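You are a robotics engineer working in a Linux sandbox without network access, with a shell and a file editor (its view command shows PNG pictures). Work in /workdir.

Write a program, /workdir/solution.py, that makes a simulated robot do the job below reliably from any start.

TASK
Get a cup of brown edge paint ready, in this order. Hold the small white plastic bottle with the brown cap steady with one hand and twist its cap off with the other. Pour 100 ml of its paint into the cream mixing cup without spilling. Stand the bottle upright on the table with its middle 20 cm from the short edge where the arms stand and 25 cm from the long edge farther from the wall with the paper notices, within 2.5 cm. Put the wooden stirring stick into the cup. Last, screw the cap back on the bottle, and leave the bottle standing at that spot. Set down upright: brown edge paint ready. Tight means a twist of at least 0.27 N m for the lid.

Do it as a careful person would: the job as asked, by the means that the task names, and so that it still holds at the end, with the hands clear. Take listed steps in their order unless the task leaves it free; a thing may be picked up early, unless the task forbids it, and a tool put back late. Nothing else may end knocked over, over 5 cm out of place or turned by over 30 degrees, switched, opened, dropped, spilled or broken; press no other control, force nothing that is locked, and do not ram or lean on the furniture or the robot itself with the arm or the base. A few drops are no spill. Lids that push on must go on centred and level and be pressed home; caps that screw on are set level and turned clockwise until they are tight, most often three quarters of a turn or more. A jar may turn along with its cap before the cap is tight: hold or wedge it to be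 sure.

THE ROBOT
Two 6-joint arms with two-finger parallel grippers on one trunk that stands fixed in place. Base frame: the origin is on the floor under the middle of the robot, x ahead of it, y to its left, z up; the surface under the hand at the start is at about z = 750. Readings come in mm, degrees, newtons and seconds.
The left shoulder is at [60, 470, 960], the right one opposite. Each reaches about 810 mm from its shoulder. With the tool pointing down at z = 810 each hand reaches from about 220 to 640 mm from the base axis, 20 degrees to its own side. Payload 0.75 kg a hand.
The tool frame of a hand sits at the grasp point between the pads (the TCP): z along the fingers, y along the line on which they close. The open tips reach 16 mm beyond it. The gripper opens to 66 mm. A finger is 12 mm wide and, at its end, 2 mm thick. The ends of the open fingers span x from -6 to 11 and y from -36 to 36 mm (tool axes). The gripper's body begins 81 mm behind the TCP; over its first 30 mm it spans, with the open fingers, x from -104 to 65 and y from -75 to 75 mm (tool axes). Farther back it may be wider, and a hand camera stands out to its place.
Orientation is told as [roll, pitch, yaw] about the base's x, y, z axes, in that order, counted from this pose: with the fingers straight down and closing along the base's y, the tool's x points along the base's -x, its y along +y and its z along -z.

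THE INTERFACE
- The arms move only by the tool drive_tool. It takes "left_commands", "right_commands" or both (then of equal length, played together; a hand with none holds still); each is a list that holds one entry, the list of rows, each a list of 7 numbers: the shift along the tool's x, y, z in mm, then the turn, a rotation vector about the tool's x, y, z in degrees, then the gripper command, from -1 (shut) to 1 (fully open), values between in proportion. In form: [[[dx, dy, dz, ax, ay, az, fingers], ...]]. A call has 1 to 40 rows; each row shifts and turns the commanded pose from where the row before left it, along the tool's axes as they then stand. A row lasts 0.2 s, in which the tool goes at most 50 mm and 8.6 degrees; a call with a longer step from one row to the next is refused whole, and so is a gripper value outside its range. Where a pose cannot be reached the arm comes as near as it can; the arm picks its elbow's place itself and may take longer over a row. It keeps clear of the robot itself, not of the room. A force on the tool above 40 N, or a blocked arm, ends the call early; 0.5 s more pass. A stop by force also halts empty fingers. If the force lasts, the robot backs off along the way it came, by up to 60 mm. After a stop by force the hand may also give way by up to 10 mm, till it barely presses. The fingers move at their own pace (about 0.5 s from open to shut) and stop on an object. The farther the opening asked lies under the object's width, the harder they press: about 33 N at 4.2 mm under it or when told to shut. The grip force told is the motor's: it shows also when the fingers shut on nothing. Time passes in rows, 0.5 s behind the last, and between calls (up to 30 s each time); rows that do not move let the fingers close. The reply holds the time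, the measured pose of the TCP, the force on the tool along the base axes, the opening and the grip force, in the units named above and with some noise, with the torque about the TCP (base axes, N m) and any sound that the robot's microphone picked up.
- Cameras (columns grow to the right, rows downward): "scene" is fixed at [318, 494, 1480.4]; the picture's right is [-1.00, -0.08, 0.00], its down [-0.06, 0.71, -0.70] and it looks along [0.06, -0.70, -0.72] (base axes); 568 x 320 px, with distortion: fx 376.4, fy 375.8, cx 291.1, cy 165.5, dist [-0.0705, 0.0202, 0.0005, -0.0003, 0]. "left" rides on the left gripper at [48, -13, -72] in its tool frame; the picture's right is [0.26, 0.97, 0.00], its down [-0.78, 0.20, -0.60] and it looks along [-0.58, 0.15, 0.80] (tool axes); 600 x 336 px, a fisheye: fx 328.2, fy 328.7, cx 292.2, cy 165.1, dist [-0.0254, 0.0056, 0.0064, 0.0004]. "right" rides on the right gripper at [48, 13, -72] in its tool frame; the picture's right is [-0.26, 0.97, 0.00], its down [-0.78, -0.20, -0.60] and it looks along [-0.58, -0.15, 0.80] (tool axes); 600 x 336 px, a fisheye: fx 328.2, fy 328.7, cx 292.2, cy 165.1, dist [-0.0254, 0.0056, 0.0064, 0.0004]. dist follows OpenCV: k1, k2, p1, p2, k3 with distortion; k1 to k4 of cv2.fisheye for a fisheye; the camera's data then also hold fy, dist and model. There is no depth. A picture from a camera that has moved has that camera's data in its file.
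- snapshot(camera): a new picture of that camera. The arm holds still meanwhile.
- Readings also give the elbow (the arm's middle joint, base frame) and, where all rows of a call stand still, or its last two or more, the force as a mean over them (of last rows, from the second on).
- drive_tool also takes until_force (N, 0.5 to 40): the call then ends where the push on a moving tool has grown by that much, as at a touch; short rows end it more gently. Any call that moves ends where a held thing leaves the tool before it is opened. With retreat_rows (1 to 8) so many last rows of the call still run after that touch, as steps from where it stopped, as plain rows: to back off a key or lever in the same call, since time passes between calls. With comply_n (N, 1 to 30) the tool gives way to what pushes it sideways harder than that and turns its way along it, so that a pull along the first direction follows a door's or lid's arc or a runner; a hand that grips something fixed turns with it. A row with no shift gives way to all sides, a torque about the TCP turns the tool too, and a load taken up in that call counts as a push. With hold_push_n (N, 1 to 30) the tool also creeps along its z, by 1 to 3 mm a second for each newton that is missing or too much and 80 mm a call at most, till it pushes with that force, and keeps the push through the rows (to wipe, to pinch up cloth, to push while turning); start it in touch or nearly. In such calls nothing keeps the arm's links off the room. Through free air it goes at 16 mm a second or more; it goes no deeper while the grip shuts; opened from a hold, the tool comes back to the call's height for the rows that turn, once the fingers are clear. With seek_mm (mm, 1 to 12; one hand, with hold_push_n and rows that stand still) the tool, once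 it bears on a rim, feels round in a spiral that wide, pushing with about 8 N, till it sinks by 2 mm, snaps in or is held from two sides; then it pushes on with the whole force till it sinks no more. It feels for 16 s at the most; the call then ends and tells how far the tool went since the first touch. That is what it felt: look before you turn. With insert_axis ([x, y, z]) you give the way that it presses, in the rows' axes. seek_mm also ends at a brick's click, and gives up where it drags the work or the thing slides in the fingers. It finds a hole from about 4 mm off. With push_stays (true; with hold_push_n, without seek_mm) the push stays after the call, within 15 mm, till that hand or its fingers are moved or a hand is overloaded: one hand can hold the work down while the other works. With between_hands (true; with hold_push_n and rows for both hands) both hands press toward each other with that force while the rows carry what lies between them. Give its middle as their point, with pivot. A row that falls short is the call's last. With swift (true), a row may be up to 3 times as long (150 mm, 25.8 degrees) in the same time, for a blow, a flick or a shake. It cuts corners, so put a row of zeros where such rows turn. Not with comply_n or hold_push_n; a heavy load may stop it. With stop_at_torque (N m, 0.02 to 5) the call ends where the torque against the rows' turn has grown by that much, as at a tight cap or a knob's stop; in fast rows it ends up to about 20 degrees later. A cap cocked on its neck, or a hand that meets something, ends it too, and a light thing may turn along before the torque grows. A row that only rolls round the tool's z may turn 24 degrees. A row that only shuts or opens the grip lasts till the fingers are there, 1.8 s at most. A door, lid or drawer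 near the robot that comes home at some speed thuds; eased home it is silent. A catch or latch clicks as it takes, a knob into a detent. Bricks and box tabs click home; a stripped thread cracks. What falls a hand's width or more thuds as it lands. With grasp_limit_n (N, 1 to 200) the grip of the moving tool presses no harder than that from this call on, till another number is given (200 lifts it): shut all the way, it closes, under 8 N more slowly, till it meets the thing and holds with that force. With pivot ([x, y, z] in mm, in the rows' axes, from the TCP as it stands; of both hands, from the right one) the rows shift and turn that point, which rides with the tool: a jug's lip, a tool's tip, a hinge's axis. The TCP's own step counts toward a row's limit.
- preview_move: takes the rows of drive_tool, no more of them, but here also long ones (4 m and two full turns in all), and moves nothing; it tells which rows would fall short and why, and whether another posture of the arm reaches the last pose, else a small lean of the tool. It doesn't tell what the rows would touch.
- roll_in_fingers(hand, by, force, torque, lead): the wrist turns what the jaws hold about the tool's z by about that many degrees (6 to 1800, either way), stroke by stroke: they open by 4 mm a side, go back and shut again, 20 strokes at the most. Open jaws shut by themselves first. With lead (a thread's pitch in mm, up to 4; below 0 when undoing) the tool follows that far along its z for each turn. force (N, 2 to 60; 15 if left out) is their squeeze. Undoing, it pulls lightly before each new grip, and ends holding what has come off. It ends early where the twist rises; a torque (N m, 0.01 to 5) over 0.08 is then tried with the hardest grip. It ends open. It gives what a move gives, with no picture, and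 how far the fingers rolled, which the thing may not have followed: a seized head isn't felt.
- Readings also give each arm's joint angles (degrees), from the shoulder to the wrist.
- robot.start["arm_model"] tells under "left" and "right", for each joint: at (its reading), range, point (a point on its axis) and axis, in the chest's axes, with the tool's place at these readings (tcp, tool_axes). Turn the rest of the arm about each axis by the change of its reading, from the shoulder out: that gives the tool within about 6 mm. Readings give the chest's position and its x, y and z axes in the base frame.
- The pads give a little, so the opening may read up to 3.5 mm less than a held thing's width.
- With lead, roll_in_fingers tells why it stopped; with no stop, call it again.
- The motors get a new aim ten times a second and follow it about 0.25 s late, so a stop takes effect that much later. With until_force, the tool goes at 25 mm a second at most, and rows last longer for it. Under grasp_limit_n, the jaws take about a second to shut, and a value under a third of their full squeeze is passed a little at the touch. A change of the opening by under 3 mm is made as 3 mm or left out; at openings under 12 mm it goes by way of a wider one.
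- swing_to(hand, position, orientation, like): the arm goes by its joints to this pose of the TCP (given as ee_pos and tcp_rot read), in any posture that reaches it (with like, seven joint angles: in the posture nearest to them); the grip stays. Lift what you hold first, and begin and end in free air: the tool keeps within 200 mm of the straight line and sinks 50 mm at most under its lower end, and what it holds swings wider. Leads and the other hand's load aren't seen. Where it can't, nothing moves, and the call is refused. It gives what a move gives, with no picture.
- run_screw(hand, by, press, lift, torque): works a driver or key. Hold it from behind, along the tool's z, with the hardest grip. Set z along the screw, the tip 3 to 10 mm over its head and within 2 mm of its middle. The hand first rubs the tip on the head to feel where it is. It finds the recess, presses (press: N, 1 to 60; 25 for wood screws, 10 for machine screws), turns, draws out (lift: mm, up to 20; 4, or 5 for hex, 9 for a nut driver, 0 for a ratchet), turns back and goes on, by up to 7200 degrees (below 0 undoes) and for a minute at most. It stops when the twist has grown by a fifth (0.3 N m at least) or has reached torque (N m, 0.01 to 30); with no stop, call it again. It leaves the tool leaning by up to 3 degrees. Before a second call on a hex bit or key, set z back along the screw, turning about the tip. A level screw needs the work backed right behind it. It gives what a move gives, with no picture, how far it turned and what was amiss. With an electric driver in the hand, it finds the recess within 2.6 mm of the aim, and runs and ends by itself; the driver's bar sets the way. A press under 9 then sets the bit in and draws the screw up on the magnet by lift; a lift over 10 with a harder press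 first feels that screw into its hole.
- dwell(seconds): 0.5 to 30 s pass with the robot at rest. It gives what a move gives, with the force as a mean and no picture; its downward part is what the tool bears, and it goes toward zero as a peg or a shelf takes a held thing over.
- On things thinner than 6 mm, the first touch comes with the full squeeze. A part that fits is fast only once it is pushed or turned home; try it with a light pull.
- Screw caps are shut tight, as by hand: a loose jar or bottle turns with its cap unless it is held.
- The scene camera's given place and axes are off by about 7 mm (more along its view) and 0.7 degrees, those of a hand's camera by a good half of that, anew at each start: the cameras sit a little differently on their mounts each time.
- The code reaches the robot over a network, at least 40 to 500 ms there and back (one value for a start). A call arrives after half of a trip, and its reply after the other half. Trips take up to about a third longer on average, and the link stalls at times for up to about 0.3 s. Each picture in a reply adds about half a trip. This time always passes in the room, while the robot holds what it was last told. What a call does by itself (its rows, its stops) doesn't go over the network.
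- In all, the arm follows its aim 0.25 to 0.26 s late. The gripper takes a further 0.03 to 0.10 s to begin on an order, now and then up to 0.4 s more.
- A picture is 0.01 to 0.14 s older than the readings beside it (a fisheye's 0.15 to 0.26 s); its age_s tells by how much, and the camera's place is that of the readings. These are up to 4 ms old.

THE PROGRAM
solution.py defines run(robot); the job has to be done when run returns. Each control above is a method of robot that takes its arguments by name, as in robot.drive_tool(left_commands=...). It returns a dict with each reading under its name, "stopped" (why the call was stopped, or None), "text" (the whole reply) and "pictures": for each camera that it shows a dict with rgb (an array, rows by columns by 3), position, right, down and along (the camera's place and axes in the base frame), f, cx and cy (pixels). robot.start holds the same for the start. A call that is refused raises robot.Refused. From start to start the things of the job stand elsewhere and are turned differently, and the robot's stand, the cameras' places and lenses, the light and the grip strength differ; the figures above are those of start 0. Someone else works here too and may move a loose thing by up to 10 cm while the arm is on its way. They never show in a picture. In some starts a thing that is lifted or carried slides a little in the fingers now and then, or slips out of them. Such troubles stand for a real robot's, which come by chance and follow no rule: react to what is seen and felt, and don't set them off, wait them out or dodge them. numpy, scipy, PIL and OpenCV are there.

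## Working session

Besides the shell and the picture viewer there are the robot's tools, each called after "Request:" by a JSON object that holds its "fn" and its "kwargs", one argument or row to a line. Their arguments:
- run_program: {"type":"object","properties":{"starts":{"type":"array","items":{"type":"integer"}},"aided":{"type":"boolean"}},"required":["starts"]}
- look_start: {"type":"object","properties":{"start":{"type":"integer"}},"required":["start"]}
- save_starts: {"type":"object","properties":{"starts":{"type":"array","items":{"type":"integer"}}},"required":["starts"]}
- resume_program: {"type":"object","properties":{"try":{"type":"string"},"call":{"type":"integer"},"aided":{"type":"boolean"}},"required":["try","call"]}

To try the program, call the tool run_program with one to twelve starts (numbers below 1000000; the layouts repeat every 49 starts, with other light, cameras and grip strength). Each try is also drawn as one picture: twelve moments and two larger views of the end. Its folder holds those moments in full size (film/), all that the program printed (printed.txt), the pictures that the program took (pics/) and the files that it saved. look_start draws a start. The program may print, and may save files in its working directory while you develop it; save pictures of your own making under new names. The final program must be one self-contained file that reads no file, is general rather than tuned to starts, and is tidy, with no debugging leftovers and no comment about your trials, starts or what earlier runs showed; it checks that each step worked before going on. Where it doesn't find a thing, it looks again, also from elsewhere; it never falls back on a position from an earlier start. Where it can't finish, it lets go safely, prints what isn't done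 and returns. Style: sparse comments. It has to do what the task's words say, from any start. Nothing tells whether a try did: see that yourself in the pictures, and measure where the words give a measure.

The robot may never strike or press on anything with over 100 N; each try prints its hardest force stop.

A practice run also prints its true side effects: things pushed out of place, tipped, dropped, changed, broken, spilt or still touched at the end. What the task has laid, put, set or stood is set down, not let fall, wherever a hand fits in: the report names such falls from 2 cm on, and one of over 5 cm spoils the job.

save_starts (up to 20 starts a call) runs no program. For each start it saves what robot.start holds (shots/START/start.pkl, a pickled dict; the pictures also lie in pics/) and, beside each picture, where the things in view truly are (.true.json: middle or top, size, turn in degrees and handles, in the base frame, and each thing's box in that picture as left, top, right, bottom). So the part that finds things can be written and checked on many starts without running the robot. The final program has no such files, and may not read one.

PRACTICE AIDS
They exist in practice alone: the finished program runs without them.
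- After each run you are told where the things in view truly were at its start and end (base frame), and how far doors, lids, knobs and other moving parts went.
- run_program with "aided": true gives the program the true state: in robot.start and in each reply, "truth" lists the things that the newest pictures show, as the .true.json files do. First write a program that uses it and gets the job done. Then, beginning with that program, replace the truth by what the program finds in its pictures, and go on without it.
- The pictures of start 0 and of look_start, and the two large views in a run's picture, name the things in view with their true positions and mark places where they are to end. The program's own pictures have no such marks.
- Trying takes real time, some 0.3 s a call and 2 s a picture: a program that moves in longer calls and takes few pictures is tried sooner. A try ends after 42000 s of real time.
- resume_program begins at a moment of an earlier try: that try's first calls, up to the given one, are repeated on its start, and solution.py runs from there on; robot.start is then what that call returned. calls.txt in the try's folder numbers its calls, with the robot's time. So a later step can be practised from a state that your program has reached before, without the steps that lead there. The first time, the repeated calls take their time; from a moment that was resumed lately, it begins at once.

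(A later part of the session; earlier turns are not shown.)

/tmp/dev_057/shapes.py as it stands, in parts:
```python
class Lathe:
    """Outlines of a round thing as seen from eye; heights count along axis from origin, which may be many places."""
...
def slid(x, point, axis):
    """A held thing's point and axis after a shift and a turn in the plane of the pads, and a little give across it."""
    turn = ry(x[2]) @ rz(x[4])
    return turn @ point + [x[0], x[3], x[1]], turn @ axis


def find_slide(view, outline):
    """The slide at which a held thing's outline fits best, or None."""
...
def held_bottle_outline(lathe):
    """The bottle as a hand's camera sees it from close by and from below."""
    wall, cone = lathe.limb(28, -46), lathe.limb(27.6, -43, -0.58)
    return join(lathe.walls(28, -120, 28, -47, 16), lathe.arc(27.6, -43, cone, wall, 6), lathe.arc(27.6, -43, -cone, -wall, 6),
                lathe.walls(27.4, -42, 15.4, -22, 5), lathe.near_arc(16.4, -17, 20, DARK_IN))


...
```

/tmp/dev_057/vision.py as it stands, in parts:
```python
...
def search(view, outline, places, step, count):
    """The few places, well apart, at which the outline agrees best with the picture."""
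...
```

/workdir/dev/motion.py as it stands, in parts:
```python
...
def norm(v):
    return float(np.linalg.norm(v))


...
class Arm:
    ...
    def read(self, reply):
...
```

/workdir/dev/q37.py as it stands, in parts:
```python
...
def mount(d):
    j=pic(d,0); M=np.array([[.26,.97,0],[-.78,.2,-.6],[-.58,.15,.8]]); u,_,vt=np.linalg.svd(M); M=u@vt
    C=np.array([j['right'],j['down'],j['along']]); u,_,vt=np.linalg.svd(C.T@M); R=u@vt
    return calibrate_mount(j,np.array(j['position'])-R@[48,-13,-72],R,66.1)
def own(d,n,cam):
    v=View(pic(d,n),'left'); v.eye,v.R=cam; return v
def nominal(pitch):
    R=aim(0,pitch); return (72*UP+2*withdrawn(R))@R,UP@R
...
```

```bash
cd /workdir; sed -n 120,200p dev/steps.py; echo ......; sed -n 385,560p dev/steps.py
```

```text
                self.find_again("bottle", arm)
                continue
            if norm((self.mouth - aimed)[:2]) > 15:
                continue
            for back, enough in ((35, 0.7), (0, 0.7), (0, 0.7), (0, 0.9), (0, 1.3), (0, 1.7), (0, 2.0)):
                target = self.mouth + CAP_SEAT * UP - CAP_DEPTH * R[:, 2] + withdrawn(R, back)
                if norm((target - arm.p) * [1, 1, 0.5]) < enough:
                    break
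                self.check(arm, arm.go(target, R, speed=8, settle=1.0 if back else 0.6))
                note("cap", target, arm.p - target, arm.q, arm.q - arm.goal, arm.cmd - arm.q, arm.lag)  #D
                arm.relax()
                if not self.sight_bottle(arm, 10):
                    break
            if norm(self.mouth + CAP_SEAT * UP - CAP_DEPTH * R[:, 2] - arm.p) < 2.5 + 0.5 * again:
                return
            self.back_off(arm, 50)
        raise Stuck("the cap could not be reached")

    def upright(self, arm):
        R = arm.fk(arm.goal)[1]
        return between(R @ arm.up, UP) @ R

    def carries(self, arm, end, turn):
        """Poses that take the bottle upright to end, past the cup or over it."""
        p, R = arm.fk(arm.goal)
        start, R = p + R @ arm.mouth, self.upright(arm)
        for lift in (34, 126):
            z = max(TABLE + BOTTLE + lift, min(start[2], end[2]))
            n = int(max(norm(end - start) / 25, abs(turn) / 8)) + 2
            places = [(*start[:2], z)], np.linspace((*start[:2], z), (*end[:2], z), n)[1:], np.linspace((*end[:2], z), end, 4)[1:]
            turns = [0, *np.linspace(0, turn, n)[1:], turn, turn, turn]
            yield lift / 5, [(place - rz(a) @ R @ arm.mouth, rz(a) @ R) for place, a in zip(np.vstack(places), turns)]

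    def carry(self, arm, place):
        """Stand the held bottle with its mouth at place, and keep hold of it."""
        def choices():
            for turn in range(-100, 101, 4):
                R = rz(turn) @ self.upright(arm)
                poses = [(place - R @ arm.mouth + withdrawn(R, back), R) for back in (-4, 45, 85)]
                away = self.rank(arm, [(0, poses, None)], need=4, width=66, load=NOTHING, touching=("arm", "bottle"))
                for cost, poses in self.carries(arm, place + 15 * UP, turn) if away else ():
                    yield cost + 0.05 * abs(turn) + away[0], poses, None

        path, _ = self.plan(arm, choices(), "carry the bottle", need=5, start=arm.goal, touching=("table",))
        self.check(arm, arm.follow(path[:-1], speed=18, turn=4))
        if arm is self.left:
            self.bottle_slid()
        R = self.upright(arm)
        self.check(arm, arm.go(place + 15 * UP - R @ arm.mouth, R, speed=10, turn=4, settle=1.5))
        if not self.press_down(arm, 20, 40):
            raise Stuck("the bottle does not come to rest on the table")
        self.bottle_put(arm.p + arm.R @ arm.mouth)

    def press_down(self, arm, first, most):
        """Lower the hand till it falls short of its command, and tell whether it did."""
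        p = arm.fk(arm.goal)[0]
        for depth in range(first, most + 1, 3):
            self.check(arm, arm.go(p - depth * UP, least=0, speed=4, free=False))
            note("down", depth, (arm.p - p).round(1), arm.force.round())  #D
            if arm.p[2] > p[2] - depth + 3.5:
                arm.relax()
                return True
        return False

    def let_go(self, arm):
        arm.relax()
        arm.grip(self.gape(arm), rows=2)
        arm.holds, arm.load = None, NOTHING
        self.back_off(arm, 85 if arm is self.left else 50)

    def carry_by_cap(self, place):
        arm = self.right
        self.reach_cap((0, 15, 30, 45))
        if not self.close_on_bottle(arm, (28, 36)):
            raise Stuck("the bottle could not be taken by its cap")
        self.carry(arm, place)
        self.let_go(arm)
        self.sight_bottle(arm, 36)
        self.park(arm)

    def hindrance(self, cup, span=math.inf):
......
            P = np.vstack([line, rim, neck])
            clear = np.r_[in_sight(eye, P[:-len(neck)], hands[0]), in_sight(eye, neck, hands[0][:-len(left.load)])]
            weight = np.r_[np.full(len(line), 5), np.full(len(rim) + len(neck), 2)]
            hidden = [np.sum(~in_sight(eye, line, balls)) for balls in hands]
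            if hidden[0] > 4:
                continue
            cost = 0.15 * (distance - 210) + 8 * max(0, max(hidden) - 3) + 60 * sum(norm(eye - old) < 60 for old in self.watched_from)
            for at, turned in self.viewpoints(right, self.cup, [distance], [rise], [azimuth], ((-0.33, -0.3), (-0.6, -0.3))):
                seen = clear & mask.sees((P - at) @ turned)
                yield cost + weight @ ~seen, [(at, turned)], None

    def watch(self, rim):
        """From the right hand: the cup, the bottle's mouth if it shows, and the millilitres in the cup if they do."""
        left, view = self.left, self.look("right")
        mouth, axis = rim[0] + left.p + left.R @ left.mouth - self.cup, between(UP, rim[1]) @ left.R @ left.up
        found = find_bottle(view, grid(mouth, [18, 18, 9], 3), 3, False, axis)
        if found and found.share > 0.6:
            # The height is better known from the arm than from the apparent size.
            ray = found[0] - view.eye
            mouth, axis = found[0] + 0.6 * ray * (mouth[2] - found[0][2]) / ray[2], found[1]
        else:
            found = None
        view.hide_balls(bottle_balls(mouth, axis) + [0, 0, 0, 1])
        x, _, share, _ = fit(view, lambda x: cup_outline(Lathe(x[:3], lean(rim[1], x[3:]), view.eye)), [*rim[0], 0, 0], [3, 3, 1, 0.3, 0.3], (4, 2, 2))
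        level = paint_level(view, x[:3], lean(rim[1], x[3:])) if share > 0.55 else None
        note("watch", view.rgb.shape[0] * 0, (x[:3] - rim[0]).round(1), round(share, 2), found and found.share, np.array(paint_level.last))  #D
        return found and between(rim[1], UP) @ (mouth - x[:3]), level and millilitres(level)

    def bring_to_cup(self):
        """Place the right hand to watch the cup, and carry the bottle next to it."""
        self.cup_moved()
        for _ in range(4):
            if self.left.span(self.cup) > POUR_SPAN + 5 - 15 * self.setbacks:
                self.make_room(POUR_SPAN - 15 * self.setbacks)
            carry, R, q = self.plan_pour()
            self.travel(self.right, q)
            self.right.relax()
            view, aimed = self.look("right"), self.cup
            view.hide_balls(self.left.balls())
            rim = self.spot_cup(view, self.cup, 130)
            note("rim", rim and (rim[0], np.degrees(rim[1][:2]), self.cup, rim.share))  #D
            if not rim:
                self.find_again("cup", self.right)
            elif norm(self.cup - aimed) < 10:
                self.watched_from.append(view.eye)
                self.check(self.left, self.left.follow(carry, speed=16, turn=4))
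                self.bottle_slid()
                return R, rim
        raise Stuck("the cup does not stay in sight")

    def tilt_to(self, R, tilt, **how):
        arm, heights = self.left, self.pour_heights(R)
        now = math.degrees(math.acos(min(1, (arm.fk(arm.goal)[1] @ arm.up)[2])))
        poses = [self.pour_pose(R, t, np.interp(t, TILTS, heights)) for t in np.linspace(now, tilt, int(abs(tilt - now) / 5) + 2)[1:]]
        path = next(arm.traces(poses, arm.goal), None)
        self.check(arm, arm.follow(path, **how) if path else "out of reach")

    def approach_cup(self, R, rim):
        """Tilt the bottle till its lip is over the cup, short of pouring; gives the tilt and the millilitres in the cup."""
        arm = self.left
        for tilt in (30, 45, 52):
            self.tilt_to(R, tilt, speed=12, turn=4)
            if self.bottle_slid():
                self.tilt_to(R, tilt, speed=8, turn=4)
            arm.settle(2.0)
            offset, poured = self.watch(rim)
            if offset is not None:
                note("cup from lip", arm.p + arm.R @ arm.mouth - offset - self.cup)  #D
                self.cup = arm.p + arm.R @ arm.mouth - offset
        if poured is None:
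            raise Stuck("the inside of the cup is not in sight")
        return tilt, poured

    def dose(self, R, rim, tilt, poured):
        """Tilt on as the paint rises, till nearly enough has run; gives the tilt and the millilitres last seen."""
        arm, blind = self.left, 0
        history = [(arm.reply["clock"], poured)]
        while True:
            earlier = history[max(0, len(history) - 3)]
            flow = (poured - earlier[1]) / max(history[-1][0] - earlier[0], 1)
            note("pour", arm.reply["clock"], round(tilt, 1), round(poured, 1), round(flow, 1))  #D
            if poured + 0.7 * flow + 2 >= DOSE or blind > 1 or (tilt >= TILTS[-1] and flow < 0.2) or len(history) > 150:
                return tilt, poured
            # The paint is thick: what it has yet to give at this tilt is some seconds' flow.
            more = np.clip(0.45 * (DOSE - poured - 2.5 * flow), 2, 11)
            tilt = min(tilt + 3, np.interp(more - np.interp(tilt, *HELD_ML), -HELD_ML[1], HELD_ML[0]))
            self.tilt_to(R, tilt, speed=12, turn=4)
            offset, seen = self.watch(rim)
            if offset is not None:
                self.cup[:2] += 0.4 * np.clip(arm.p + arm.R @ arm.mouth - offset - self.cup, -6, 6)[:2]
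            blind = blind + 1 if seen is None else 0
            poured = max(poured - 2, seen or 0)
            history.append((arm.reply["clock"], poured))

    def pour(self):
        if not self.left.holds:
            self.take_bottle()
        R, rim = self.bring_to_cup()
        try:
            tilt, poured = self.approach_cup(R, rim)
            for _ in range(4):
                tilt, poured = self.dose(R, rim, tilt, poured)
                self.tilt_to(R, max(tilt - 22, 50), speed=25, turn=8)
                self.left.call("dwell", seconds=3)
                seen = [ml for ml in (self.watch(rim)[1] for _ in range(3)) if ml is not None]
                note("poured", seen)  #D
                if not seen:
                    raise Stuck("the paint in the cup is not in sight")
                poured = np.median(seen)
                if poured > DOSE - 4 or tilt >= TILTS[-1]:
                    break
                tilt -= 3
                self.tilt_to(R, tilt, speed=12, turn=4)
        finally:
            self.tilt_to(R, 0, speed=14, turn=4)
        self.poured = poured
        self.bottle_slid()
        if poured < DOSE - 7 and tilt < TILTS[-1]:
            raise Stuck("too little paint has run")
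        if abs(poured - DOSE) > 10:
            self.faults.append(f"the cup holds about {poured:.0f} ml instead of {DOSE:.0f}")

    def off_spot(self):
        return norm((self.mouth - self.spot())[:2])

    def set_down(self, place):
        """Stand the bottle at place with the left hand, let go and see where it stands."""
        arm = self.left
        if norm((self.mouth - place)[:2]) > 9 or self.bottle_lifted():
            self.carry(arm, place)
        else:
            self.press_down(arm, 6, 30)
        self.let_go(arm)
        if not self.sight_bottle(arm, 36):
            self.find_again("bottle", arm)
        note("spot", place, self.mouth)  #D

    def stand_bottle(self):
        self.park(self.right)
        self.cup_moved()
        if self.hindrance(self.cup) > 150:
            if self.left.holds:
                self.set_down(self.work_spot())
            self.make_room(math.inf)
        for allowed in (13, 13, 16, 20):
            if not self.left.holds:
                if self.off_spot() < allowed:
                    return
                self.take_bottle()
            self.set_down(self.spot())
        raise Stuck("the bottle does not stay at its spot")
```

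```bash
cd /workdir; cat dev/vision.py
```

```text
class View:
    """A picture with its camera model and the distance of whatever hides part of it."""

    def __init__(self, picture, camera):
        self.camera, self.rgb = camera, picture["rgb"].astype(np.float32)
        self.grey = np.log(self.rgb.mean(-1) + 20)
        self.warmth = cv2.GaussianBlur(np.log((self.rgb[..., 0] + 15) / (self.rgb[..., 2] + 15)), (0, 0), 0.7)
        self.size = np.array(self.rgb.shape[1::-1])
        u, _, vt = np.linalg.svd([picture["right"], picture["down"], picture["along"]])
        self.eye, self.R = np.array(picture["position"], float), u @ vt
        self.f, self.c = np.array([picture["f"], picture["fy"]]), np.array([picture["cx"], picture["cy"]])
        self.dist, self.fisheye = np.array(picture["dist"], float), picture["model"] == "fisheye"
        self.depth = np.full(self.rgb.shape[:2], 1e4, np.float32)

    def bend(self, t):
        k, s = self.dist, t * t
        if self.fisheye:
            return t * (1 + s * (k[0] + s * (k[1] + s * (k[2] + s * k[3]))))
        return t * (1 + s * (k[0] + s * (k[1] + s * k[4])))

    def project(self, P):
        q = (np.asarray(P, float) - self.eye) @ self.R.T
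        r = np.maximum(np.hypot(q[..., 0], q[..., 1]), 1e-9)
        t = np.minimum(np.arctan2(r, q[..., 2]), 1.5 if self.fisheye else 0.95)
        return q[..., :2] * (self.bend(t if self.fisheye else np.tan(t)) / r)[..., None] * self.f + self.c

    def sample(self, uv, image=None, how=cv2.INTER_LINEAR):
        image = self.rgb if image is None else image
        flat = np.asarray(uv, np.float32).reshape(-1, 2)
        places = np.resize(flat, (len(flat) // 1000 + 1, 1000, 2))
        out = cv2.remap(image, places, None, how, borderMode=cv2.BORDER_REPLICATE)
        return out.reshape(-1, *image.shape[2:])[:len(flat)].reshape(*np.shape(uv)[:-1], *image.shape[2:])

    def sees(self, P, uv=None):
        uv = self.project(P) if uv is None else uv
        free = self.sample(uv, self.depth, cv2.INTER_NEAREST) > np.linalg.norm(P - self.eye, axis=-1)
        return free & ((uv > 2) & (uv < self.size - 3)).all(-1)

    def hide_hull(self, P, distance=0.0):
        cover = np.zeros(self.depth.shape, np.uint8)
        cv2.fillConvexPoly(cover, cv2.convexHull(np.round(self.project(P)).astype(np.int32)), 1)
        self.depth[(cover > 0) & (self.depth > distance)] = distance

    def hide_balls(self, balls):
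        turn = np.linspace(0, 2 * np.pi, 12, endpoint=False)[:, None]
        for ball in balls:
            ray = ball[:3] - self.eye
            if ray @ self.R[2] > ball[3]:
                a, b = across(unit(ray))
                self.hide_hull(ball[:3] + ball[3] * (np.cos(turn) * a + np.sin(turn) * b), np.linalg.norm(ray))

    def colour(self, P):
        """The median colour at those points that are in sight."""
        seen = self.sees(P)
        return np.median(self.sample(self.project(P))[seen], 0) + 8 if seen.any() else np.full(3, np.nan)

    def grain(self, blur):
        """The direction of the edges, as cosine and sine of twice the gradient's angle."""
        r, g, b = np.moveaxis(np.log(cv2.GaussianBlur(self.rgb, (0, 0), blur) + 20), -1, 0)
        gy, gx = np.gradient(np.stack([(r + g + b) / 3, 1.5 * (r - b), r + b - 2 * g]), axis=(1, 2))
        xx, yy, xy = (gx * gx).sum(0), (gy * gy).sum(0), (gx * gy).sum(0)
        return (np.stack([xx - yy, 2 * xy], -1) / (xx + yy + (0.018 / blur) ** 2)[..., None]).astype(np.float32)


def across(axis):
    a = unit(np.cross(axis, [1.0, 0, 0] if abs(axis[0]) < 0.8 else [0, 1.0, 0]))
    return a, np.cross(axis, a)


def lean(axis, x):
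    a, b = across(axis)
    return unit(axis + math.radians(x[0]) * a + math.radians(x[1]) * b)


def grid(centre, half, step):
    axes = [np.arange(-(h // s), h // s + 1) * s for h, s in zip(half, np.broadcast_to(step, 3))]
    return np.asarray(centre, float) + np.stack(np.meshgrid(*axes), -1).reshape(-1, 3)


# An outline is (points, tangents, points just inside, kinds); a kind tells what the edge looks like.
DARK_IN, LIGHT_IN, ANY, DARK_LINE = range(4)


def join(*outlines):
    return tuple(np.concatenate(parts, -2) for parts in zip(*outlines))


def segment(a, b, inward, n, kind):
    P = np.linspace(a, b, n)
    return P, np.tile(unit(P[-1] - P[0]), (n, 1)), P + inward, np.full((n, 1), kind)


def contrast(profile, kinds):
    """How well each step of the colour profiles across an outline looks like its kind of edge."""
    profile = profile + 20
    grey = profile.mean(-1)
    level = grey.mean(1, keepdims=True)
    rise = (grey[:, 5:-1] - grey[:, 1:-5]) / level
    tint = profile / grey[..., None]
    tint = np.linalg.norm(tint[:, 5:-1] - tint[:, 1:-5], axis=-1)
    line = (grey[:, 3:-3] - (grey[:, 6:] + grey[:, :-6]) / 2) / level
    return 100 * np.choose(kinds, [rise, -rise, np.hypot(rise, 2.5 * tint), -line])


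Fit = collections.namedtuple("Fit", "x met share spread")


def fit(view, outline, x, sigma, reaches, centre=None, floor=3.0):
    """Fit outline(x) to the picture's edges. Gives x, the points that met an edge, their share and the covariance of x."""
    x = np.array(x, float)
    centre, sigma = x.copy() if centre is None else np.array(centre, float), np.asarray(sigma, float)
    for reach in reaches:
        P, T, inner, kinds = outline(x)
        uv = view.project(P)
        normal = unit(view.project(P + 0.1 * T) - uv)[:, ::-1] * [1, -1]
        normal *= np.where(((uv - view.project(inner)) * normal).sum(1) < 0, -1, 1)[:, None]
        steps = np.arange(-reach - 3, reach + 3.1, 0.5)
        strength = contrast(view.sample(uv[:, None] + normal[:, None] * steps[:, None]), kinds)
        steps = steps[3:-3]
        k = 3 + np.argmax((strength * np.exp(-0.5 * (steps / reach) ** 2))[:, 3:-3], 1)
        i = np.arange(len(k))
        for _ in range(2):
            k = k + (strength[i, k + 1] > strength[i, k]) - (strength[i, k - 1] > strength[i, k]).astype(int)
        a, b, c = strength[i, k - 1], strength[i, k], strength[i, k + 1]
        found = steps[k] + 0.25 * np.clip((c - a) / np.maximum(2 * b - a - c, 1e-6), -1, 1)
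        seen = view.sees(P, uv) & view.sees(P, uv + normal * found[:, None])
        valid = seen & (b > floor)
        J = np.stack([((view.project(outline(x + 0.02 * e)[0]) - uv) * normal).sum(1) / 0.02 for e in np.eye(len(x))], 1)
        step = np.zeros(len(x))
        for spread in np.geomspace(max(reach / 2, 0.7), max(reach / 6, 0.6), 6):
            w = 4 * valid * np.clip(b / (3 * floor), 0, 1) / (1 + ((found - J @ step) / spread) ** 2) ** 2
            step = np.linalg.solve(J.T * w @ J + np.diag(sigma**-2.0), J.T * w @ found + (centre - x) / sigma**2)
        x += step
    met = valid & (np.abs(found - J @ step) < 1.0)
    return Fit(x, met, met.sum() / (0.7 * seen.sum() + 0.3 * len(seen)), np.linalg.inv(J.T * (w / 9) @ J + np.diag(0.01 / sigma**2)))


def agreement(view, grain, P, T):
    """How nearly an outline runs along the picture's edges."""
    uv = view.project(P)
    u, v = np.moveaxis(unit(view.project(P + 0.3 * T) - uv), -1, 0)
    edges, seen = view.sample(uv, grain), view.sees(P, uv)
    agree = edges[..., 0] * (v * v - u * u) - edges[..., 1] * 2 * u * v
    return (agree * seen).sum(-1) / (0.5 * seen.sum(-1) + 0.5 * seen.shape[-1])


def search(view, outline, places, step, count):
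    """The few places, well apart, at which the outline agrees best with the picture."""
    uv = view.project(places)
    places = places[((uv > -60) & (uv < view.size + 60)).all(1)]
    if not len(places):
        return []
    pixels = step * view.f[0] / np.median(np.linalg.norm(places - view.eye, axis=1))
    grain, scores = view.grain(max(0.8, pixels / 2.5)), []
    for i in range(0, len(places), 2000):
        scores.append(agreement(view, grain, *outline(places[i:i + 2000])[:2]))
    scores, best = np.concatenate(scores), []
    while len(best) < count and scores.max() > 0.1:
        best.append(places[scores.argmax()])
        scores[np.linalg.norm(places - best[-1], axis=1) < 3.1 * step] = 0
    return best
```

```bash
cd /workdir; ls runs | wc -l; ls runs | tail -40 | tr '\n' ' '; grep -l "bottle in hand" runs/*/notes.txt 2>/dev/null | wc -l; grep -h "bottle in hand" runs/*/notes.txt runs/*/printed.txt 2>/dev/null | wc -l; sed -n 1,100p dev/steps.py
```

```text
195
057_start39207 057_start39208 057_start39217 057_start39218 057_start39220 057_start39223 057_start39224 057_start39226 058_start39208 059_start39208 060_start39220 061_start39202 061_start39208 061_start39220 061_start39223 062_start39208 063_start39227 063_start39229 063_start39230 063_start39231 063_start39232 063_start39234 063_start39235 063_start39237 063_start39239 063_start39241 063_start39243 063_start44102 064_start44108 064_start44109 064_start44112 064_start44113 064_start44120 064_start44121 064_start44122 064_start44123 064_start44124 064_start44133 064_start44138 064_start44144 28
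174


GRASP, PITCHES, CAP_DEPTH, CAP_GAPE, STICK_GRIP = 72.0, (9, 14), 7.0, 48.0, 57.0
DOSE, POUR_SPAN, TWIST, WRIST_SPRING, HOOK, OFF_CENTRE, REGRIPS = 100.0, 760.0, 0.43, 0.19, 11.0, 3.0, 3
TILTS = np.array([0, 15, 30, 45, 55, 62, 70, 78, 86, 94, 102, 114.0])
HELD_ML = np.array([[40, 52, 60, 68, 72, 76, 80, 84, 88, 92, 96, 100, 104, 114], [320, 285, 260, 238, 223, 200, 166, 127, 89, 55, 28, 14, 6, -14.0]])


def withdrawn(R, length):
    """The way back from a grip on the bottle, along which the hand's camera keeps it in sight."""
    if R[2, 2] < -0.5:
        return length * unit(UP - 3 * R[:, 2] * [1, 1, 0])
    return max(0, 0.5 * length - 15) * UP - length * unit(R[:, 2] * [1, 1, 0])


class Job(Watch):
    def side_grasps(self, mouth, pitches):
        """Level grips of the left hand on the bottle; pitches holds a cost for each pitch of the hand."""
        for off, pitch in itertools.product(range(-80, 81, 3), pitches):
            R = aim(bearing(mouth - self.left.shoulder) + off, pitch)
            yield 0.1 * abs(off) + pitches[pitch], [(mouth - GRASP * UP + withdrawn(R, back), R) for back in (85, 48, 20, -5)], R

    def grasp_cost(self, mouth, pitches=PITCHES):
        grasps = self.side_grasps(mouth, dict(zip(pitches, pitches)))
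        best = self.rank(self.left, grasps, need=6, bent=-1, width=66, load=NOTHING, touching=("bottle", "arm"))
        return best[0] if best else 200

    def cap_grasps(self, cap, leans, wrist=None):
        arm = self.right
        for lean in leans:
            for heading in bearing(cap - arm.shoulder) + (np.arange(-30, 31, 15) if lean else np.arange(0, 360, 4)):
                R = aim(heading, 90 - lean)
                poses = [(cap - CAP_DEPTH * R[:, 2] + withdrawn(R, back), R) for back in (70, 30, 0)]
                q = arm.ik(*poses[-1], np.array([0, 0, 0, 0, 90, 0]))
                if q is not None:
                    yield lean + (0 if wrist is None else 3 * abs(q[5] - wrist)), poses, R

    def under_right(self, mouth, margin=0):
        return self.right.span(mouth) < 556 - margin

    def free_places(self, near):
        """Places on the table that are clear of the other things and of the bottle's spot, the nearest first."""
        places = grid([*near[:2], TABLE], [240, 240, 0], 12)
        away = lambda point: np.linalg.norm((places - point)[:, :2], axis=1)
        good = self.on_table(places, 60, 330) & (away(self.cup) > 105) & (away(self.spot()) > 40)
        if self.handle is None and "stick" not in (self.left.holds, self.right.holds) and self.scan(self.spot_stick, self.right):
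            good &= np.all([away(point) > 45 for point in stick_outline(self.stick)[0]], 0)
        if self.cap is not None:
            good &= away(self.cap) > 70
        order = np.argsort(away(near) + np.maximum(0, 160 - away(self.cup)))
        return places[order[good[order]]]

    def work_spot(self):
        """The nearest free place for the bottle's mouth that suits both hands."""
        for place in self.free_places(self.mouth) + BOTTLE * UP:
            if self.under_right(place, 16) and self.left.span(place) < 735 and self.grasp_cost(place) < 42:
                return place
        raise Stuck("there is no free place for the bottle")

    def close_on_bottle(self, arm, widths):
        arm.relax()
        arm.grip(0)
        note("closed", arm.name, arm.width)  #D
        if not widths[0] < arm.width < widths[1]:
            arm.grip(66)
            return False
        arm.mouth, arm.up = (self.mouth - arm.p) @ arm.R, UP @ arm.R
        arm.holds, arm.load = "bottle", bottle_balls(arm.mouth, arm.up)
        self.bottle_put(self.mouth)
        return True

    def find_again(self, name, arm):
        self.park(arm)
        self.seek(name, arm)

    def take_bottle(self):
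        arm = self.left
        arm.grip(66)
        for _ in range(6):
            aimed = self.mouth.copy()
            # The hand's pitch on the bottle stays till that stands at its spot, so it has to suit the spot, too.
            pitches = {pitch: self.grasp_cost(self.spot(), [pitch]) for pitch in PITCHES}
            path, R = self.plan(arm, self.side_grasps(aimed, pitches), "the bottle", need=4, bent=-1, touching=("bottle",))
            self.travel(arm, path[0])
            if not self.sight_bottle(arm, 130):
                self.find_again("bottle", arm)
                continue
            if self.cup_moved() or norm((self.mouth - aimed)[:2]) > 15:
                continue
            for back, reach in ((48, 10), (24, 10), (-2, 0)):
                self.check(arm, arm.go(self.mouth - GRASP * UP + withdrawn(R, back), R, speed=10, settle=1.0))
                if reach and not self.sight_bottle(arm, reach):
                    break
            else:
                if self.close_on_bottle(arm, (46, 58)):
                    return
            self.back_off(arm)
        raise Stuck("the bottle could not be gripped")

    def back_off(self, arm, length=85):
```

```bash
cd /workdir; d=$(ls -d runs/*44120*); echo $d; ls $d; ls $d/pics | grep left.png | tr '\n' ' '; grep -n "snapshot" $d/calls.txt | head -60
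```

```text
runs/064_start44120
calls.txt
film
film.png
pics
printed.txt
solution.py
000_left.png 008_left.png 011_left.png 013_left.png 016_left.png 018_left.png 021_left.png 023_left.png 026_left.png 100_left.png 108_left.png 115_left.png 168_left.png 170_left.png 174_left.png 178_left.png 257_left.png 263_left.png 279_left.png 298_left.png 317_left.png 330_left.png 350_left.png 366_left.png 383_left.png 395_left.png 1:1 0.3 s snapshot
2:2 1.0 s snapshot
7:7 8.7 s snapshot
9:9 15.6 s snapshot
11:11 20.4 s snapshot
13:13 26.5 s snapshot
15:15 29.9 s snapshot
17:17 36.1 s snapshot
19:19 39.8 s snapshot
21:21 44.8 s snapshot
24:24 56.1 s snapshot
26:26 62.1 s snapshot
28:28 66.7 s snapshot
30:30 71.0 s snapshot
32:32 78.2 s snapshot
33:33 78.8 s snapshot
36:36 86.6 s snapshot
45:45 94.9 s snapshot
54:54 103.5 s snapshot
63:63 110.7 s snapshot
76:76 127.7 s snapshot
82:82 143.7 s snapshot
83:83 144.0 s snapshot
90:90 150.6 s snapshot
96:96 155.9 s snapshot
103:103 168.7 s snapshot
110:110 175.3 s snapshot
120:120 184.4 s snapshot
128:128 190.6 s snapshot
136:136 207.4 s snapshot
137:137 207.7 s snapshot
141:141 219.1 s snapshot
143:143 222.8 s snapshot
145:145 226.2 s snapshot
147:147 228.3 s snapshot
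149:149 230.6 s snapshot
150:150 231.1 s snapshot
152:152 232.8 s snapshot
154:154 235.2 s snapshot
156:156 236.8 s snapshot
158:158 238.4 s snapshot
160:160 239.9 s snapshot
162:162 241.5 s snapshot
164:164 243.1 s snapshot
166:166 244.6 s snapshot
168:168 246.2 s snapshot
170:170 247.3 s snapshot
172:172 248.6 s snapshot
174:174 249.7 s snapshot
176:176 250.8 s snapshot
178:178 252.0 s snapshot
180:180 253.1 s snapshot
182:182 254.3 s snapshot
184:184 255.4 s snapshot
186:186 256.6 s snapshot
188:188 257.7 s snapshot
190:190 258.8 s snapshot
192:192 260.0 s snapshot
194:194 261.1 s snapshot
196:196 262.3 s snapshot
```

```bash
cd /workdir; python dev/pm.py 44120 26 100 168 170 174 178 257 263 279; cat dev/pm.py; grep -h -H "bottle in hand" runs/*/notes.txt | awk '{print}' | sed 's/runs\///; s/\/notes.txt//' | cut -c1-150 | awk 'NR<=174' | python -c "
import sys,re
for l in sys.stdin:
    m=re.search(r'\[([^\]]*)\]',l)
    v=[float(t) for t in m.group(1).replace(',',' ').split()]
    if sum(t*t for t in v)**.5>4: print(l.rstrip())
"
```

```text
import sys,glob,cv2,numpy as np
d=glob.glob('/workdir/runs/*'+sys.argv[1])[-1]; ims=[]
for i in sys.argv[2:]:
    f=glob.glob(f'{d}/pics/{int(i):03d}_*.png')[-1]; im=cv2.resize(cv2.imread(f),(600,336)); cv2.putText(im,str(i),(4,16),0,.5,(255,0,0),2); ims.append(im)
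while len(ims)%3: ims.append(ims[0]*0)
cv2.imwrite('/workdir/view/a.png',np.vstack([np.hstack(ims[i:i+3]) for i in range(0,len(ims),3)]))
034_start9808:#105 159s bottle in hand [-3.28  2.64 -0.59  0.79  0.11] 0.79 [-72.76  -0.7  -14.42]
034_start9808:#284 375s bottle in hand [-5.05  1.22  2.41  0.95 -0.2 ] 0.73 [-70.08  -0.72 -12.78]
034_start9810:#107 163s bottle in hand [-3.66  2.06 -0.41  0.61 -0.01] 0.81 [-75.33   0.05 -13.59]
034_start9810:#109 166s bottle in hand [-3.7   2.05 -0.41  0.57 -0.26] 0.82 [-75.33   0.05 -13.59]
034_start9810:#112 169s bottle in hand [-4.38  2.    0.22  0.6  -0.36] 0.76 [-75.33   0.05 -13.59]
034_start9810:#115 171s bottle in hand [-3.98  1.96 -0.21  0.58 -0.17] 0.85 [-75.33   0.05 -13.59]
034_start9810:#184 217s bottle in hand [-4.15  2.15 -0.24  0.67 -0.11] 0.86 [-75.33   0.05 -13.59]
034_start9810:#192 228s bottle in hand [-3.62  2.01 -0.34  0.58  0.07] 0.81 [-75.33   0.05 -13.59]
034_start9811:#172 256s bottle in hand [ 5.44  0.15 -2.8   0.3   0.9 ] 0.69 [-73.98   0.5  -18.57]
034_start9814:#104 158s bottle in hand [ 5.44 -1.3   0.23  0.62  0.16] 0.76 [-71.07  -0.27 -19.77]
034_start9814:#200 225s bottle in hand [5.06 1.36 1.84 0.2  0.37] 0.76 [-65.71   0.14 -20.79]
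034_start9822:#91 166s bottle in hand [-3.98  1.15 -0.97  0.12  0.35] 0.81 [-71.22   0.17 -11.58]
034_start9822:#104 179s bottle in hand [-5.49  2.5  -2.08 -0.65 -0.87] 0.76 [-71.22   0.17 -11.58]
049_start24513:#79 162s bottle in hand [-3.16  2.33 -1.04  0.12  0.12] 0.84 [-70.81   0.94 -13.12]
049_start24513:#89 173s bottle in hand [-3.    2.33 -1.25  0.13  0.18] 0.81 [-70.81   0.94 -13.12]
049_start24513:#153 238s bottle in hand [-3.62  2.3  -0.55  0.23  0.09] 0.83 [-70.81   0.94 -13.12]
049_start24548:#178 237s bottle in hand [ 0.59 -3.05  4.08  0.13  0.13] 0.82 [-71.11   0.65 -12.96]
049_start24548:#184 253s bottle in hand [-0.24 -2.43  3.66  0.64  0.73] 0.86 [-71.11   0.65 -12.96]
056_start24536:#96 157s bottle in hand [ 0.72 -3.59 -2.92  0.86  0.07] 0.76 [-70.32  -0.72 -20.1 ]
056_start24536:#102 162s bottle in hand [ 1.49 -3.29 -3.45  0.87  0.3 ] 0.81 [-70.32  -0.72 -20.1 ]
056_start24536:#168 209s bottle in hand [ 0.29 -3.9  -1.51  0.76 -0.63] 0.71 [-70.32  -0.72 -20.1 ]
056_start24536:#172 217s bottle in hand [ 1.51 -4.06 -2.49  0.47  0.07] 0.67 [-70.32  -0.72 -20.1 ]
056_start34324:#246 297s bottle in hand [-3.47  1.92  0.52  0.92 -0.18] 0.67 [-72.15  -0.81 -19.04]
056_start4925:#94 206s bottle in hand [-3.8   2.29  0.01  0.93  0.21] 0.87 [-68.7    0.25 -19.92]
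056_start4925:#96 211s bottle in hand [-3.84  2.2  -0.34  0.85  0.  ] 0.84 [-68.7    0.25 -19.92]
056_start4925:#101 217s bottle in hand [-4.56  3.27 -1.89  0.6  -0.15] 0.85 [-68.7    0.25 -19.92]
061_start39220:#322 494s bottle in hand [-2.65  0.95  3.02 -0.04  0.18] 0.77 [-69.84   0.43 -13.09]
```

View /workdir/view/a.png

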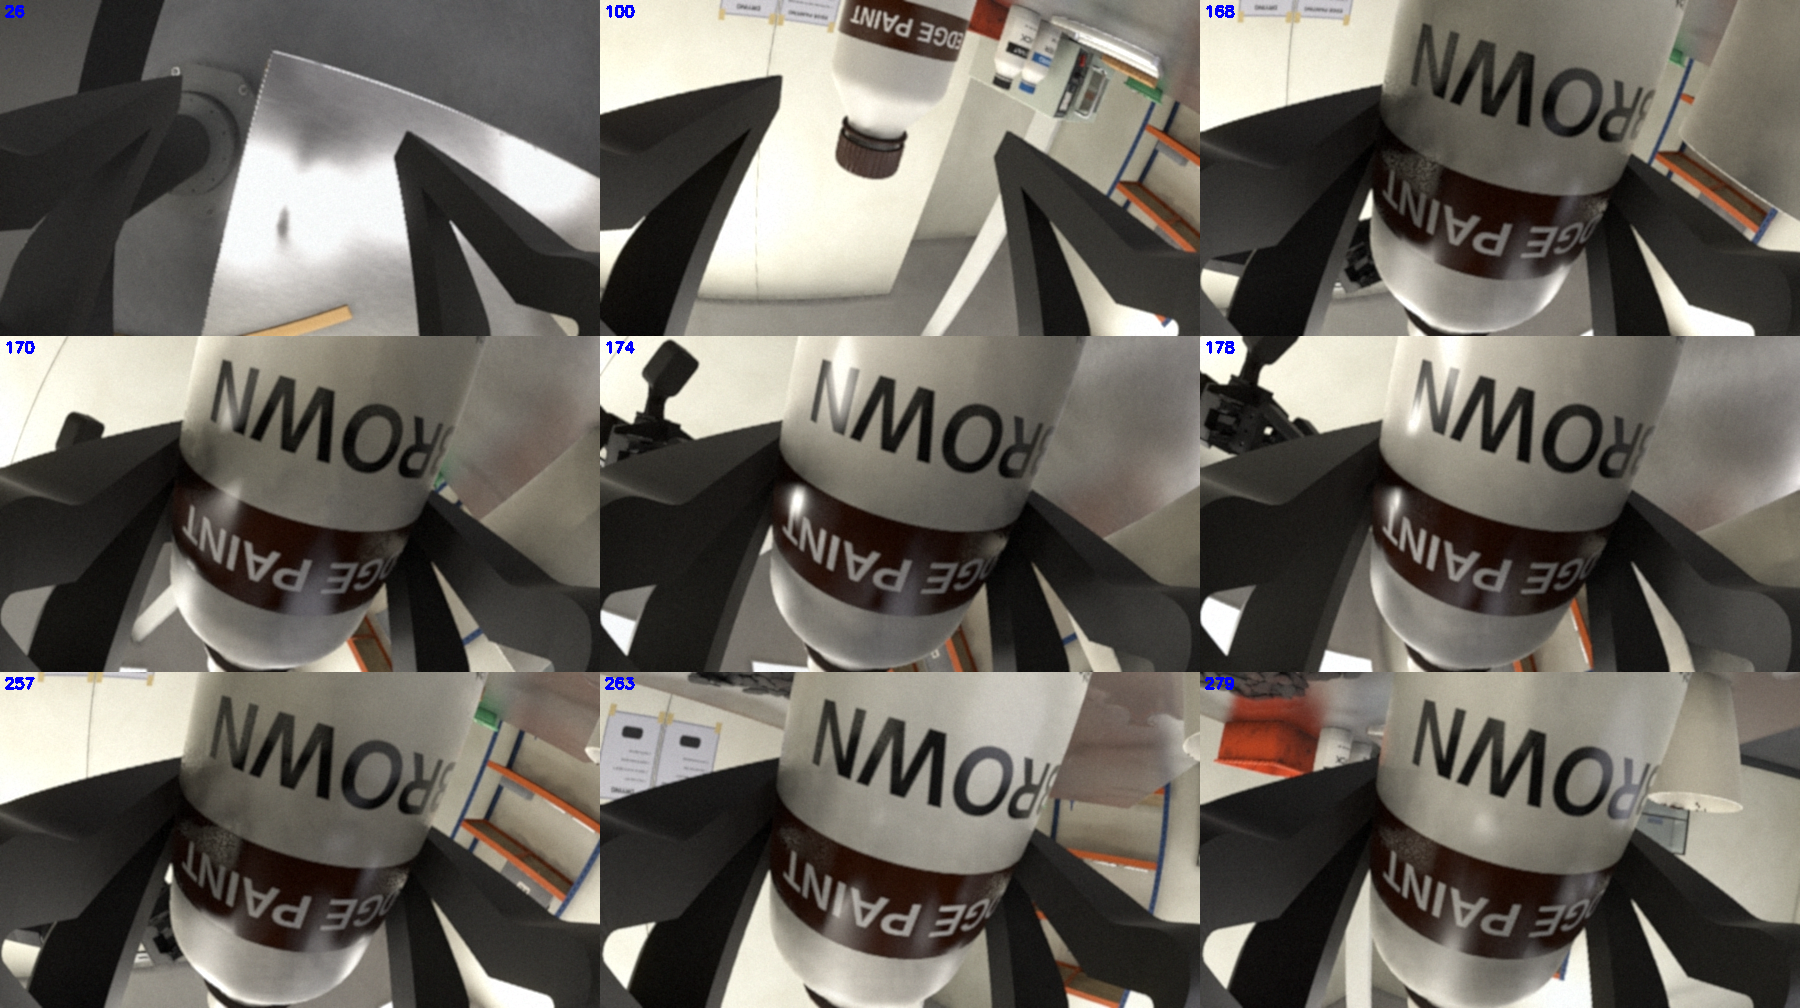

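```bash
cd /workdir; cat runs/064_start44120/pics/170_left.json; echo; head -5 runs/064_start44120/calls.txt; ls runs/064_start44120/pics | wc -l; ls runs/*/pics/*_left.png | wc -l; ls runs | cut -c1-3 | uniq -c | tr '\n' ' '; grep -il "slid\|slip" runs/*/printed.txt | head -30
```

```text
{"position": [404.5, 58.6, 832.6], "right": [0.5469, 0.5035, -0.6688], "down": [0.0955, 0.7561, 0.6474], "along": [0.8317, -0.4179, 0.3655], "f": 328.2, "cx": 292.2, "cy": 165.1, "fy": 328.7, "dist": [-0.0254, 0.0056, 0.0064, 0.0004], "model": "fisheye", "age_s": 0.221}
1 0.3 s snapshot
2 1.0 s snapshot
3 2.4 s swing_to
4 4.9 s drive_tool
5 6.1 s swing_to
186
4044
      1 002       1 005       1 006       1 007       2 008       1 009       1 010       1 011       1 012       1 013       1 016       1 017       1 018       1 019       4 020       6 021       1 022       3 023      10 024       1 025       1 026       1 027       1 028       1 029      10 030       1 031       8 032       1 033      10 034      10 035       4 036       1 037      10 038       1 039       1 045      12 046       1 047       1 048       4 049      12 050      12 051       1 052       1 053       1 054       1 055       4 056      12 057       1 058       1 059       1 060       4 061       1 062      12 063      12 064 runs/053_start34324/printed.txt
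```

```bash
cd /workdir; cat > dev/q38.py <<'EOF'
import glob,cv2,numpy as np,pickle
t=cv2.imread('runs/064_start44120/pics/257_left.png',0)
def feat(im):
    g=cv2.resize(im,(75,42),interpolation=cv2.INTER_AREA).astype(float)
    return g
out=[]
for f in sorted(glob.glob('runs/*/pics/*_left.png')):
    g=cv2.imread(f,0)
    if g.shape!=t.shape: continue
    g=cv2.GaussianBlur(g,(0,0),3).astype(float)
    # fingertips hidden: no dark at the open tips; dark next to the bottle
    out.append((f,feat(g)))
pickle.dump(out,open('/tmp/feats.pkl','wb'))
F=np.array([np.log(o[1]+20) for o in out]); T=np.log(feat(cv2.GaussianBlur(t,(0,0),3))+20)
m=np.zeros((42,75),bool); m[8:30,12:24]=1; m[14:40,46:62]=1
A=F[:,m]; A=A-A.mean(1,keepdims=True); A/=np.linalg.norm(A,axis=1,keepdims=True); b=T[m]-T[m].mean(); b/=np.linalg.norm(b)
c=A@b
print(np.histogram(c,np.arange(-.2,1.01,.1)))
i=np.argsort(-c)
ims=[]
for k in (300,500,700,800,850,900,950,1000,1050,1100,1150,1200,1300,1400,1500,1700):
    im=cv2.resize(cv2.imread(out[i[k]][0]),(300,168)); cv2.putText(im,f'{k} {c[i[k]]:.2f}',(4,16),0,.5,(255,0,0),2); ims.append(im)
cv2.imwrite('view/a.png',np.vstack([np.hstack(ims[i:i+4]) for i in range(0,16,4)]))
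pickle.dump([(out[k][0],c[k]) for k in i],open('/tmp/ranked.pkl','wb'))
EOF
python dev/q38.py
```

```text
(array([ 43,  70, 205, 364, 487, 648, 712, 497, 433, 364, 207,  11]), array([-0.2, -0.1,  0. ,  0.1,  0.2,  0.3,  0.4,  0.5,  0.6,  0.7,  0.8,
        0.9,  1. ]))
```

View /workdir/view/a.png

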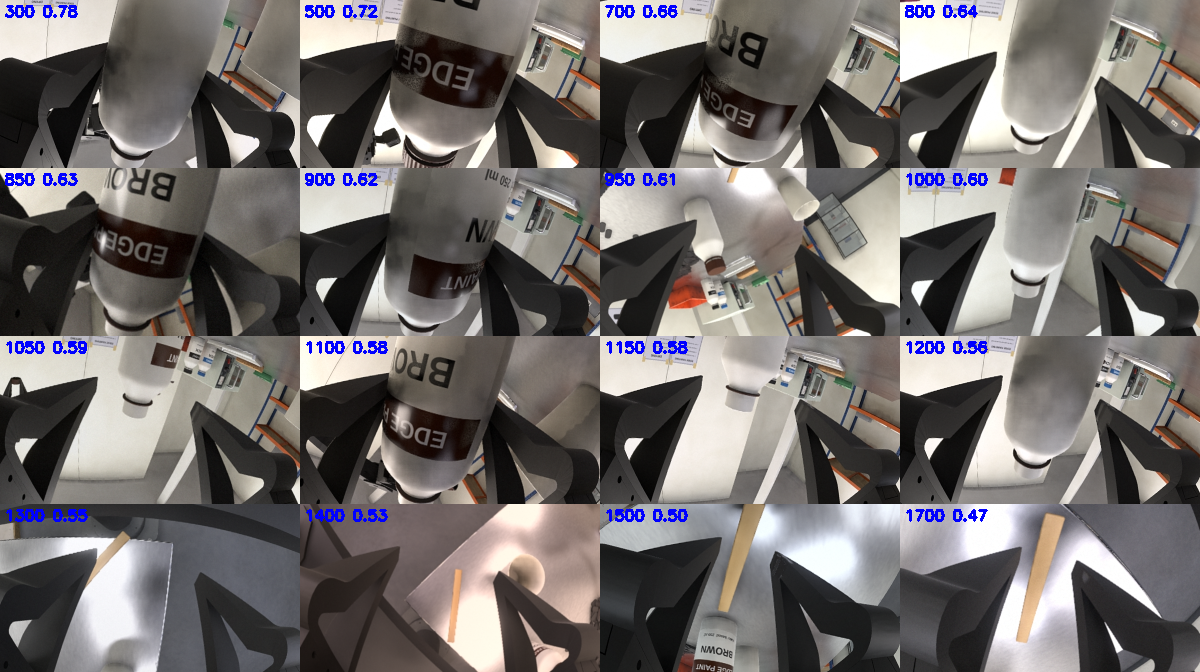

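```bash
cd /workdir; cat > dev/q39.py <<'EOF'
import sys,glob,pickle,re,time
sys.argv=sys.argv[:1]+sys.argv[1:]
exec(open('/workdir/dev/q37.py').read().split("if __name__")[0])
rank=dict(pickle.load(open('/tmp/ranked.pkl','rb')))
def held(d):
    calls=[l.split() for l in open(d+'/calls.txt')]
    nums=sorted((int(re.search(r'(\d+)_(\w+)\.png',f).group(1)),re.search(r'\d+_(\w+)\.png',f.split('/')[-1]).group(1)) for f in [g.split('/')[-1] for g in glob.glob(d+'/pics/*.png')])
    # the pour: a run of >=12 right pictures two calls apart
    r=[n for n,c in nums if c=='right']; best=[]; cur=[]
    for n in r:
        if cur and n-cur[-1]<=2: cur.append(n)
        else: cur=[n]
        if len(cur)>len(best): best=list(cur)
    if len(best)<10: return []
    L=[n for n,c in nums if c=='left']
    return [n for n in L if best[0]-16<=n<=best[-1]+16 and rank.get(f'{d[9:]}/pics/{n:03d}_left.png',0)>.4]
if __name__=='__main__':
    part=int(sys.argv[1]); out=[]
    for d in sorted(glob.glob('/workdir/runs/*'))[part::2]:
        try:
            ns=held(d)
            if not ns: continue
            cam=mount(d)
        except Exception as e: print(d,'x',e); continue
        mouth,up=nominal(11.5)
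        for n in ns:
            v=own(d,n,cam); find_slide(v,lambda x:held_bottle_outline(Lathe(*slid(x,mouth,up),v.eye)))
            out.append((d,n,cam,*find_slide.last)); print(d[14:],n,*find_slide.last,flush=True)
    pickle.dump(out,open(f'/tmp/held{part}.pkl','wb'))
EOF
(OMP_NUM_THREADS=1 python dev/q39.py 0 > /tmp/h0.txt 2>&1 &  OMP_NUM_THREADS=1 python dev/q39.py 1 > /tmp/h1.txt 2>&1; wait); wc -l /tmp/h?.txt; head -20 /tmp/h0.txt
```

```text
  27 /tmp/h0.txt
  29 /tmp/h1.txt
  56 total
/workdir/runs/002_start1 x [Errno 2] No such file or directory: '/workdir/runs/002_start1/calls.txt'
/workdir/runs/021_start17 x [Errno 2] No such file or directory: '/workdir/runs/021_start17/calls.txt'
/workdir/runs/021_start33 x [Errno 2] No such file or directory: '/workdir/runs/021_start33/calls.txt'
/workdir/runs/021_start7 x [Errno 2] No such file or directory: '/workdir/runs/021_start7/calls.txt'
024_start17 194 [-1.2 -1.1  2.2  0.  -0.3] 0.792767732962448
030_start2042 305 [ 0.   0.2 -3.   0.4 -0.1] 0.7748538011695908
034_start9808 193 [-4.8  1.6  1.7  0.4  0.1] 0.8191126279863482
034_start9808 197 [-4.2  1.4  1.7  0.3  0.4] 0.7251264755480608
034_start9810 210 [-8.3  2.3  1.5  0.7  0. ] 0.8538350217076701
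035_start19602 217 [18.   7.6 -8.2  0.4 -1.4] 0.6317411402157166
035_start19602 222 [20.1  6.6 -5.1 -0.5 -2.8] 0.539291217257319
036_start19627 155 [-2.1  1.7  2.2  0.6  0.4] 0.7510431154381085
038_start19641 221 [-3.   1.1  1.6  0.8  0.6] 0.8066759388038944
046_start24548 196 [ 0.9 -4.4  0.6  0.2  0.4] 0.7333333333333333
050_start29406 238 [-1.6  0.7  2.3  0.5  0.1] 0.8762169680111267
050_start29406 243 [-1.4  0.7  2.1  0.5  0.3] 0.7443820224719101
050_start29410 198 [-0.7 -0.7  2.4  0.1  0.2] 0.8144796380090498
050_start29448 215 [-4.8  2.6  2.3  0.5 -0.3] 0.8085106382978723
051_start34319 241 [ 8.2 -0.5 -1.9  0.5  0.1] 0.6908462867012091
051_start34319 247 [ 8.6 -0.8 -1.5  0.1 -0. ] 0.6996587030716724
```

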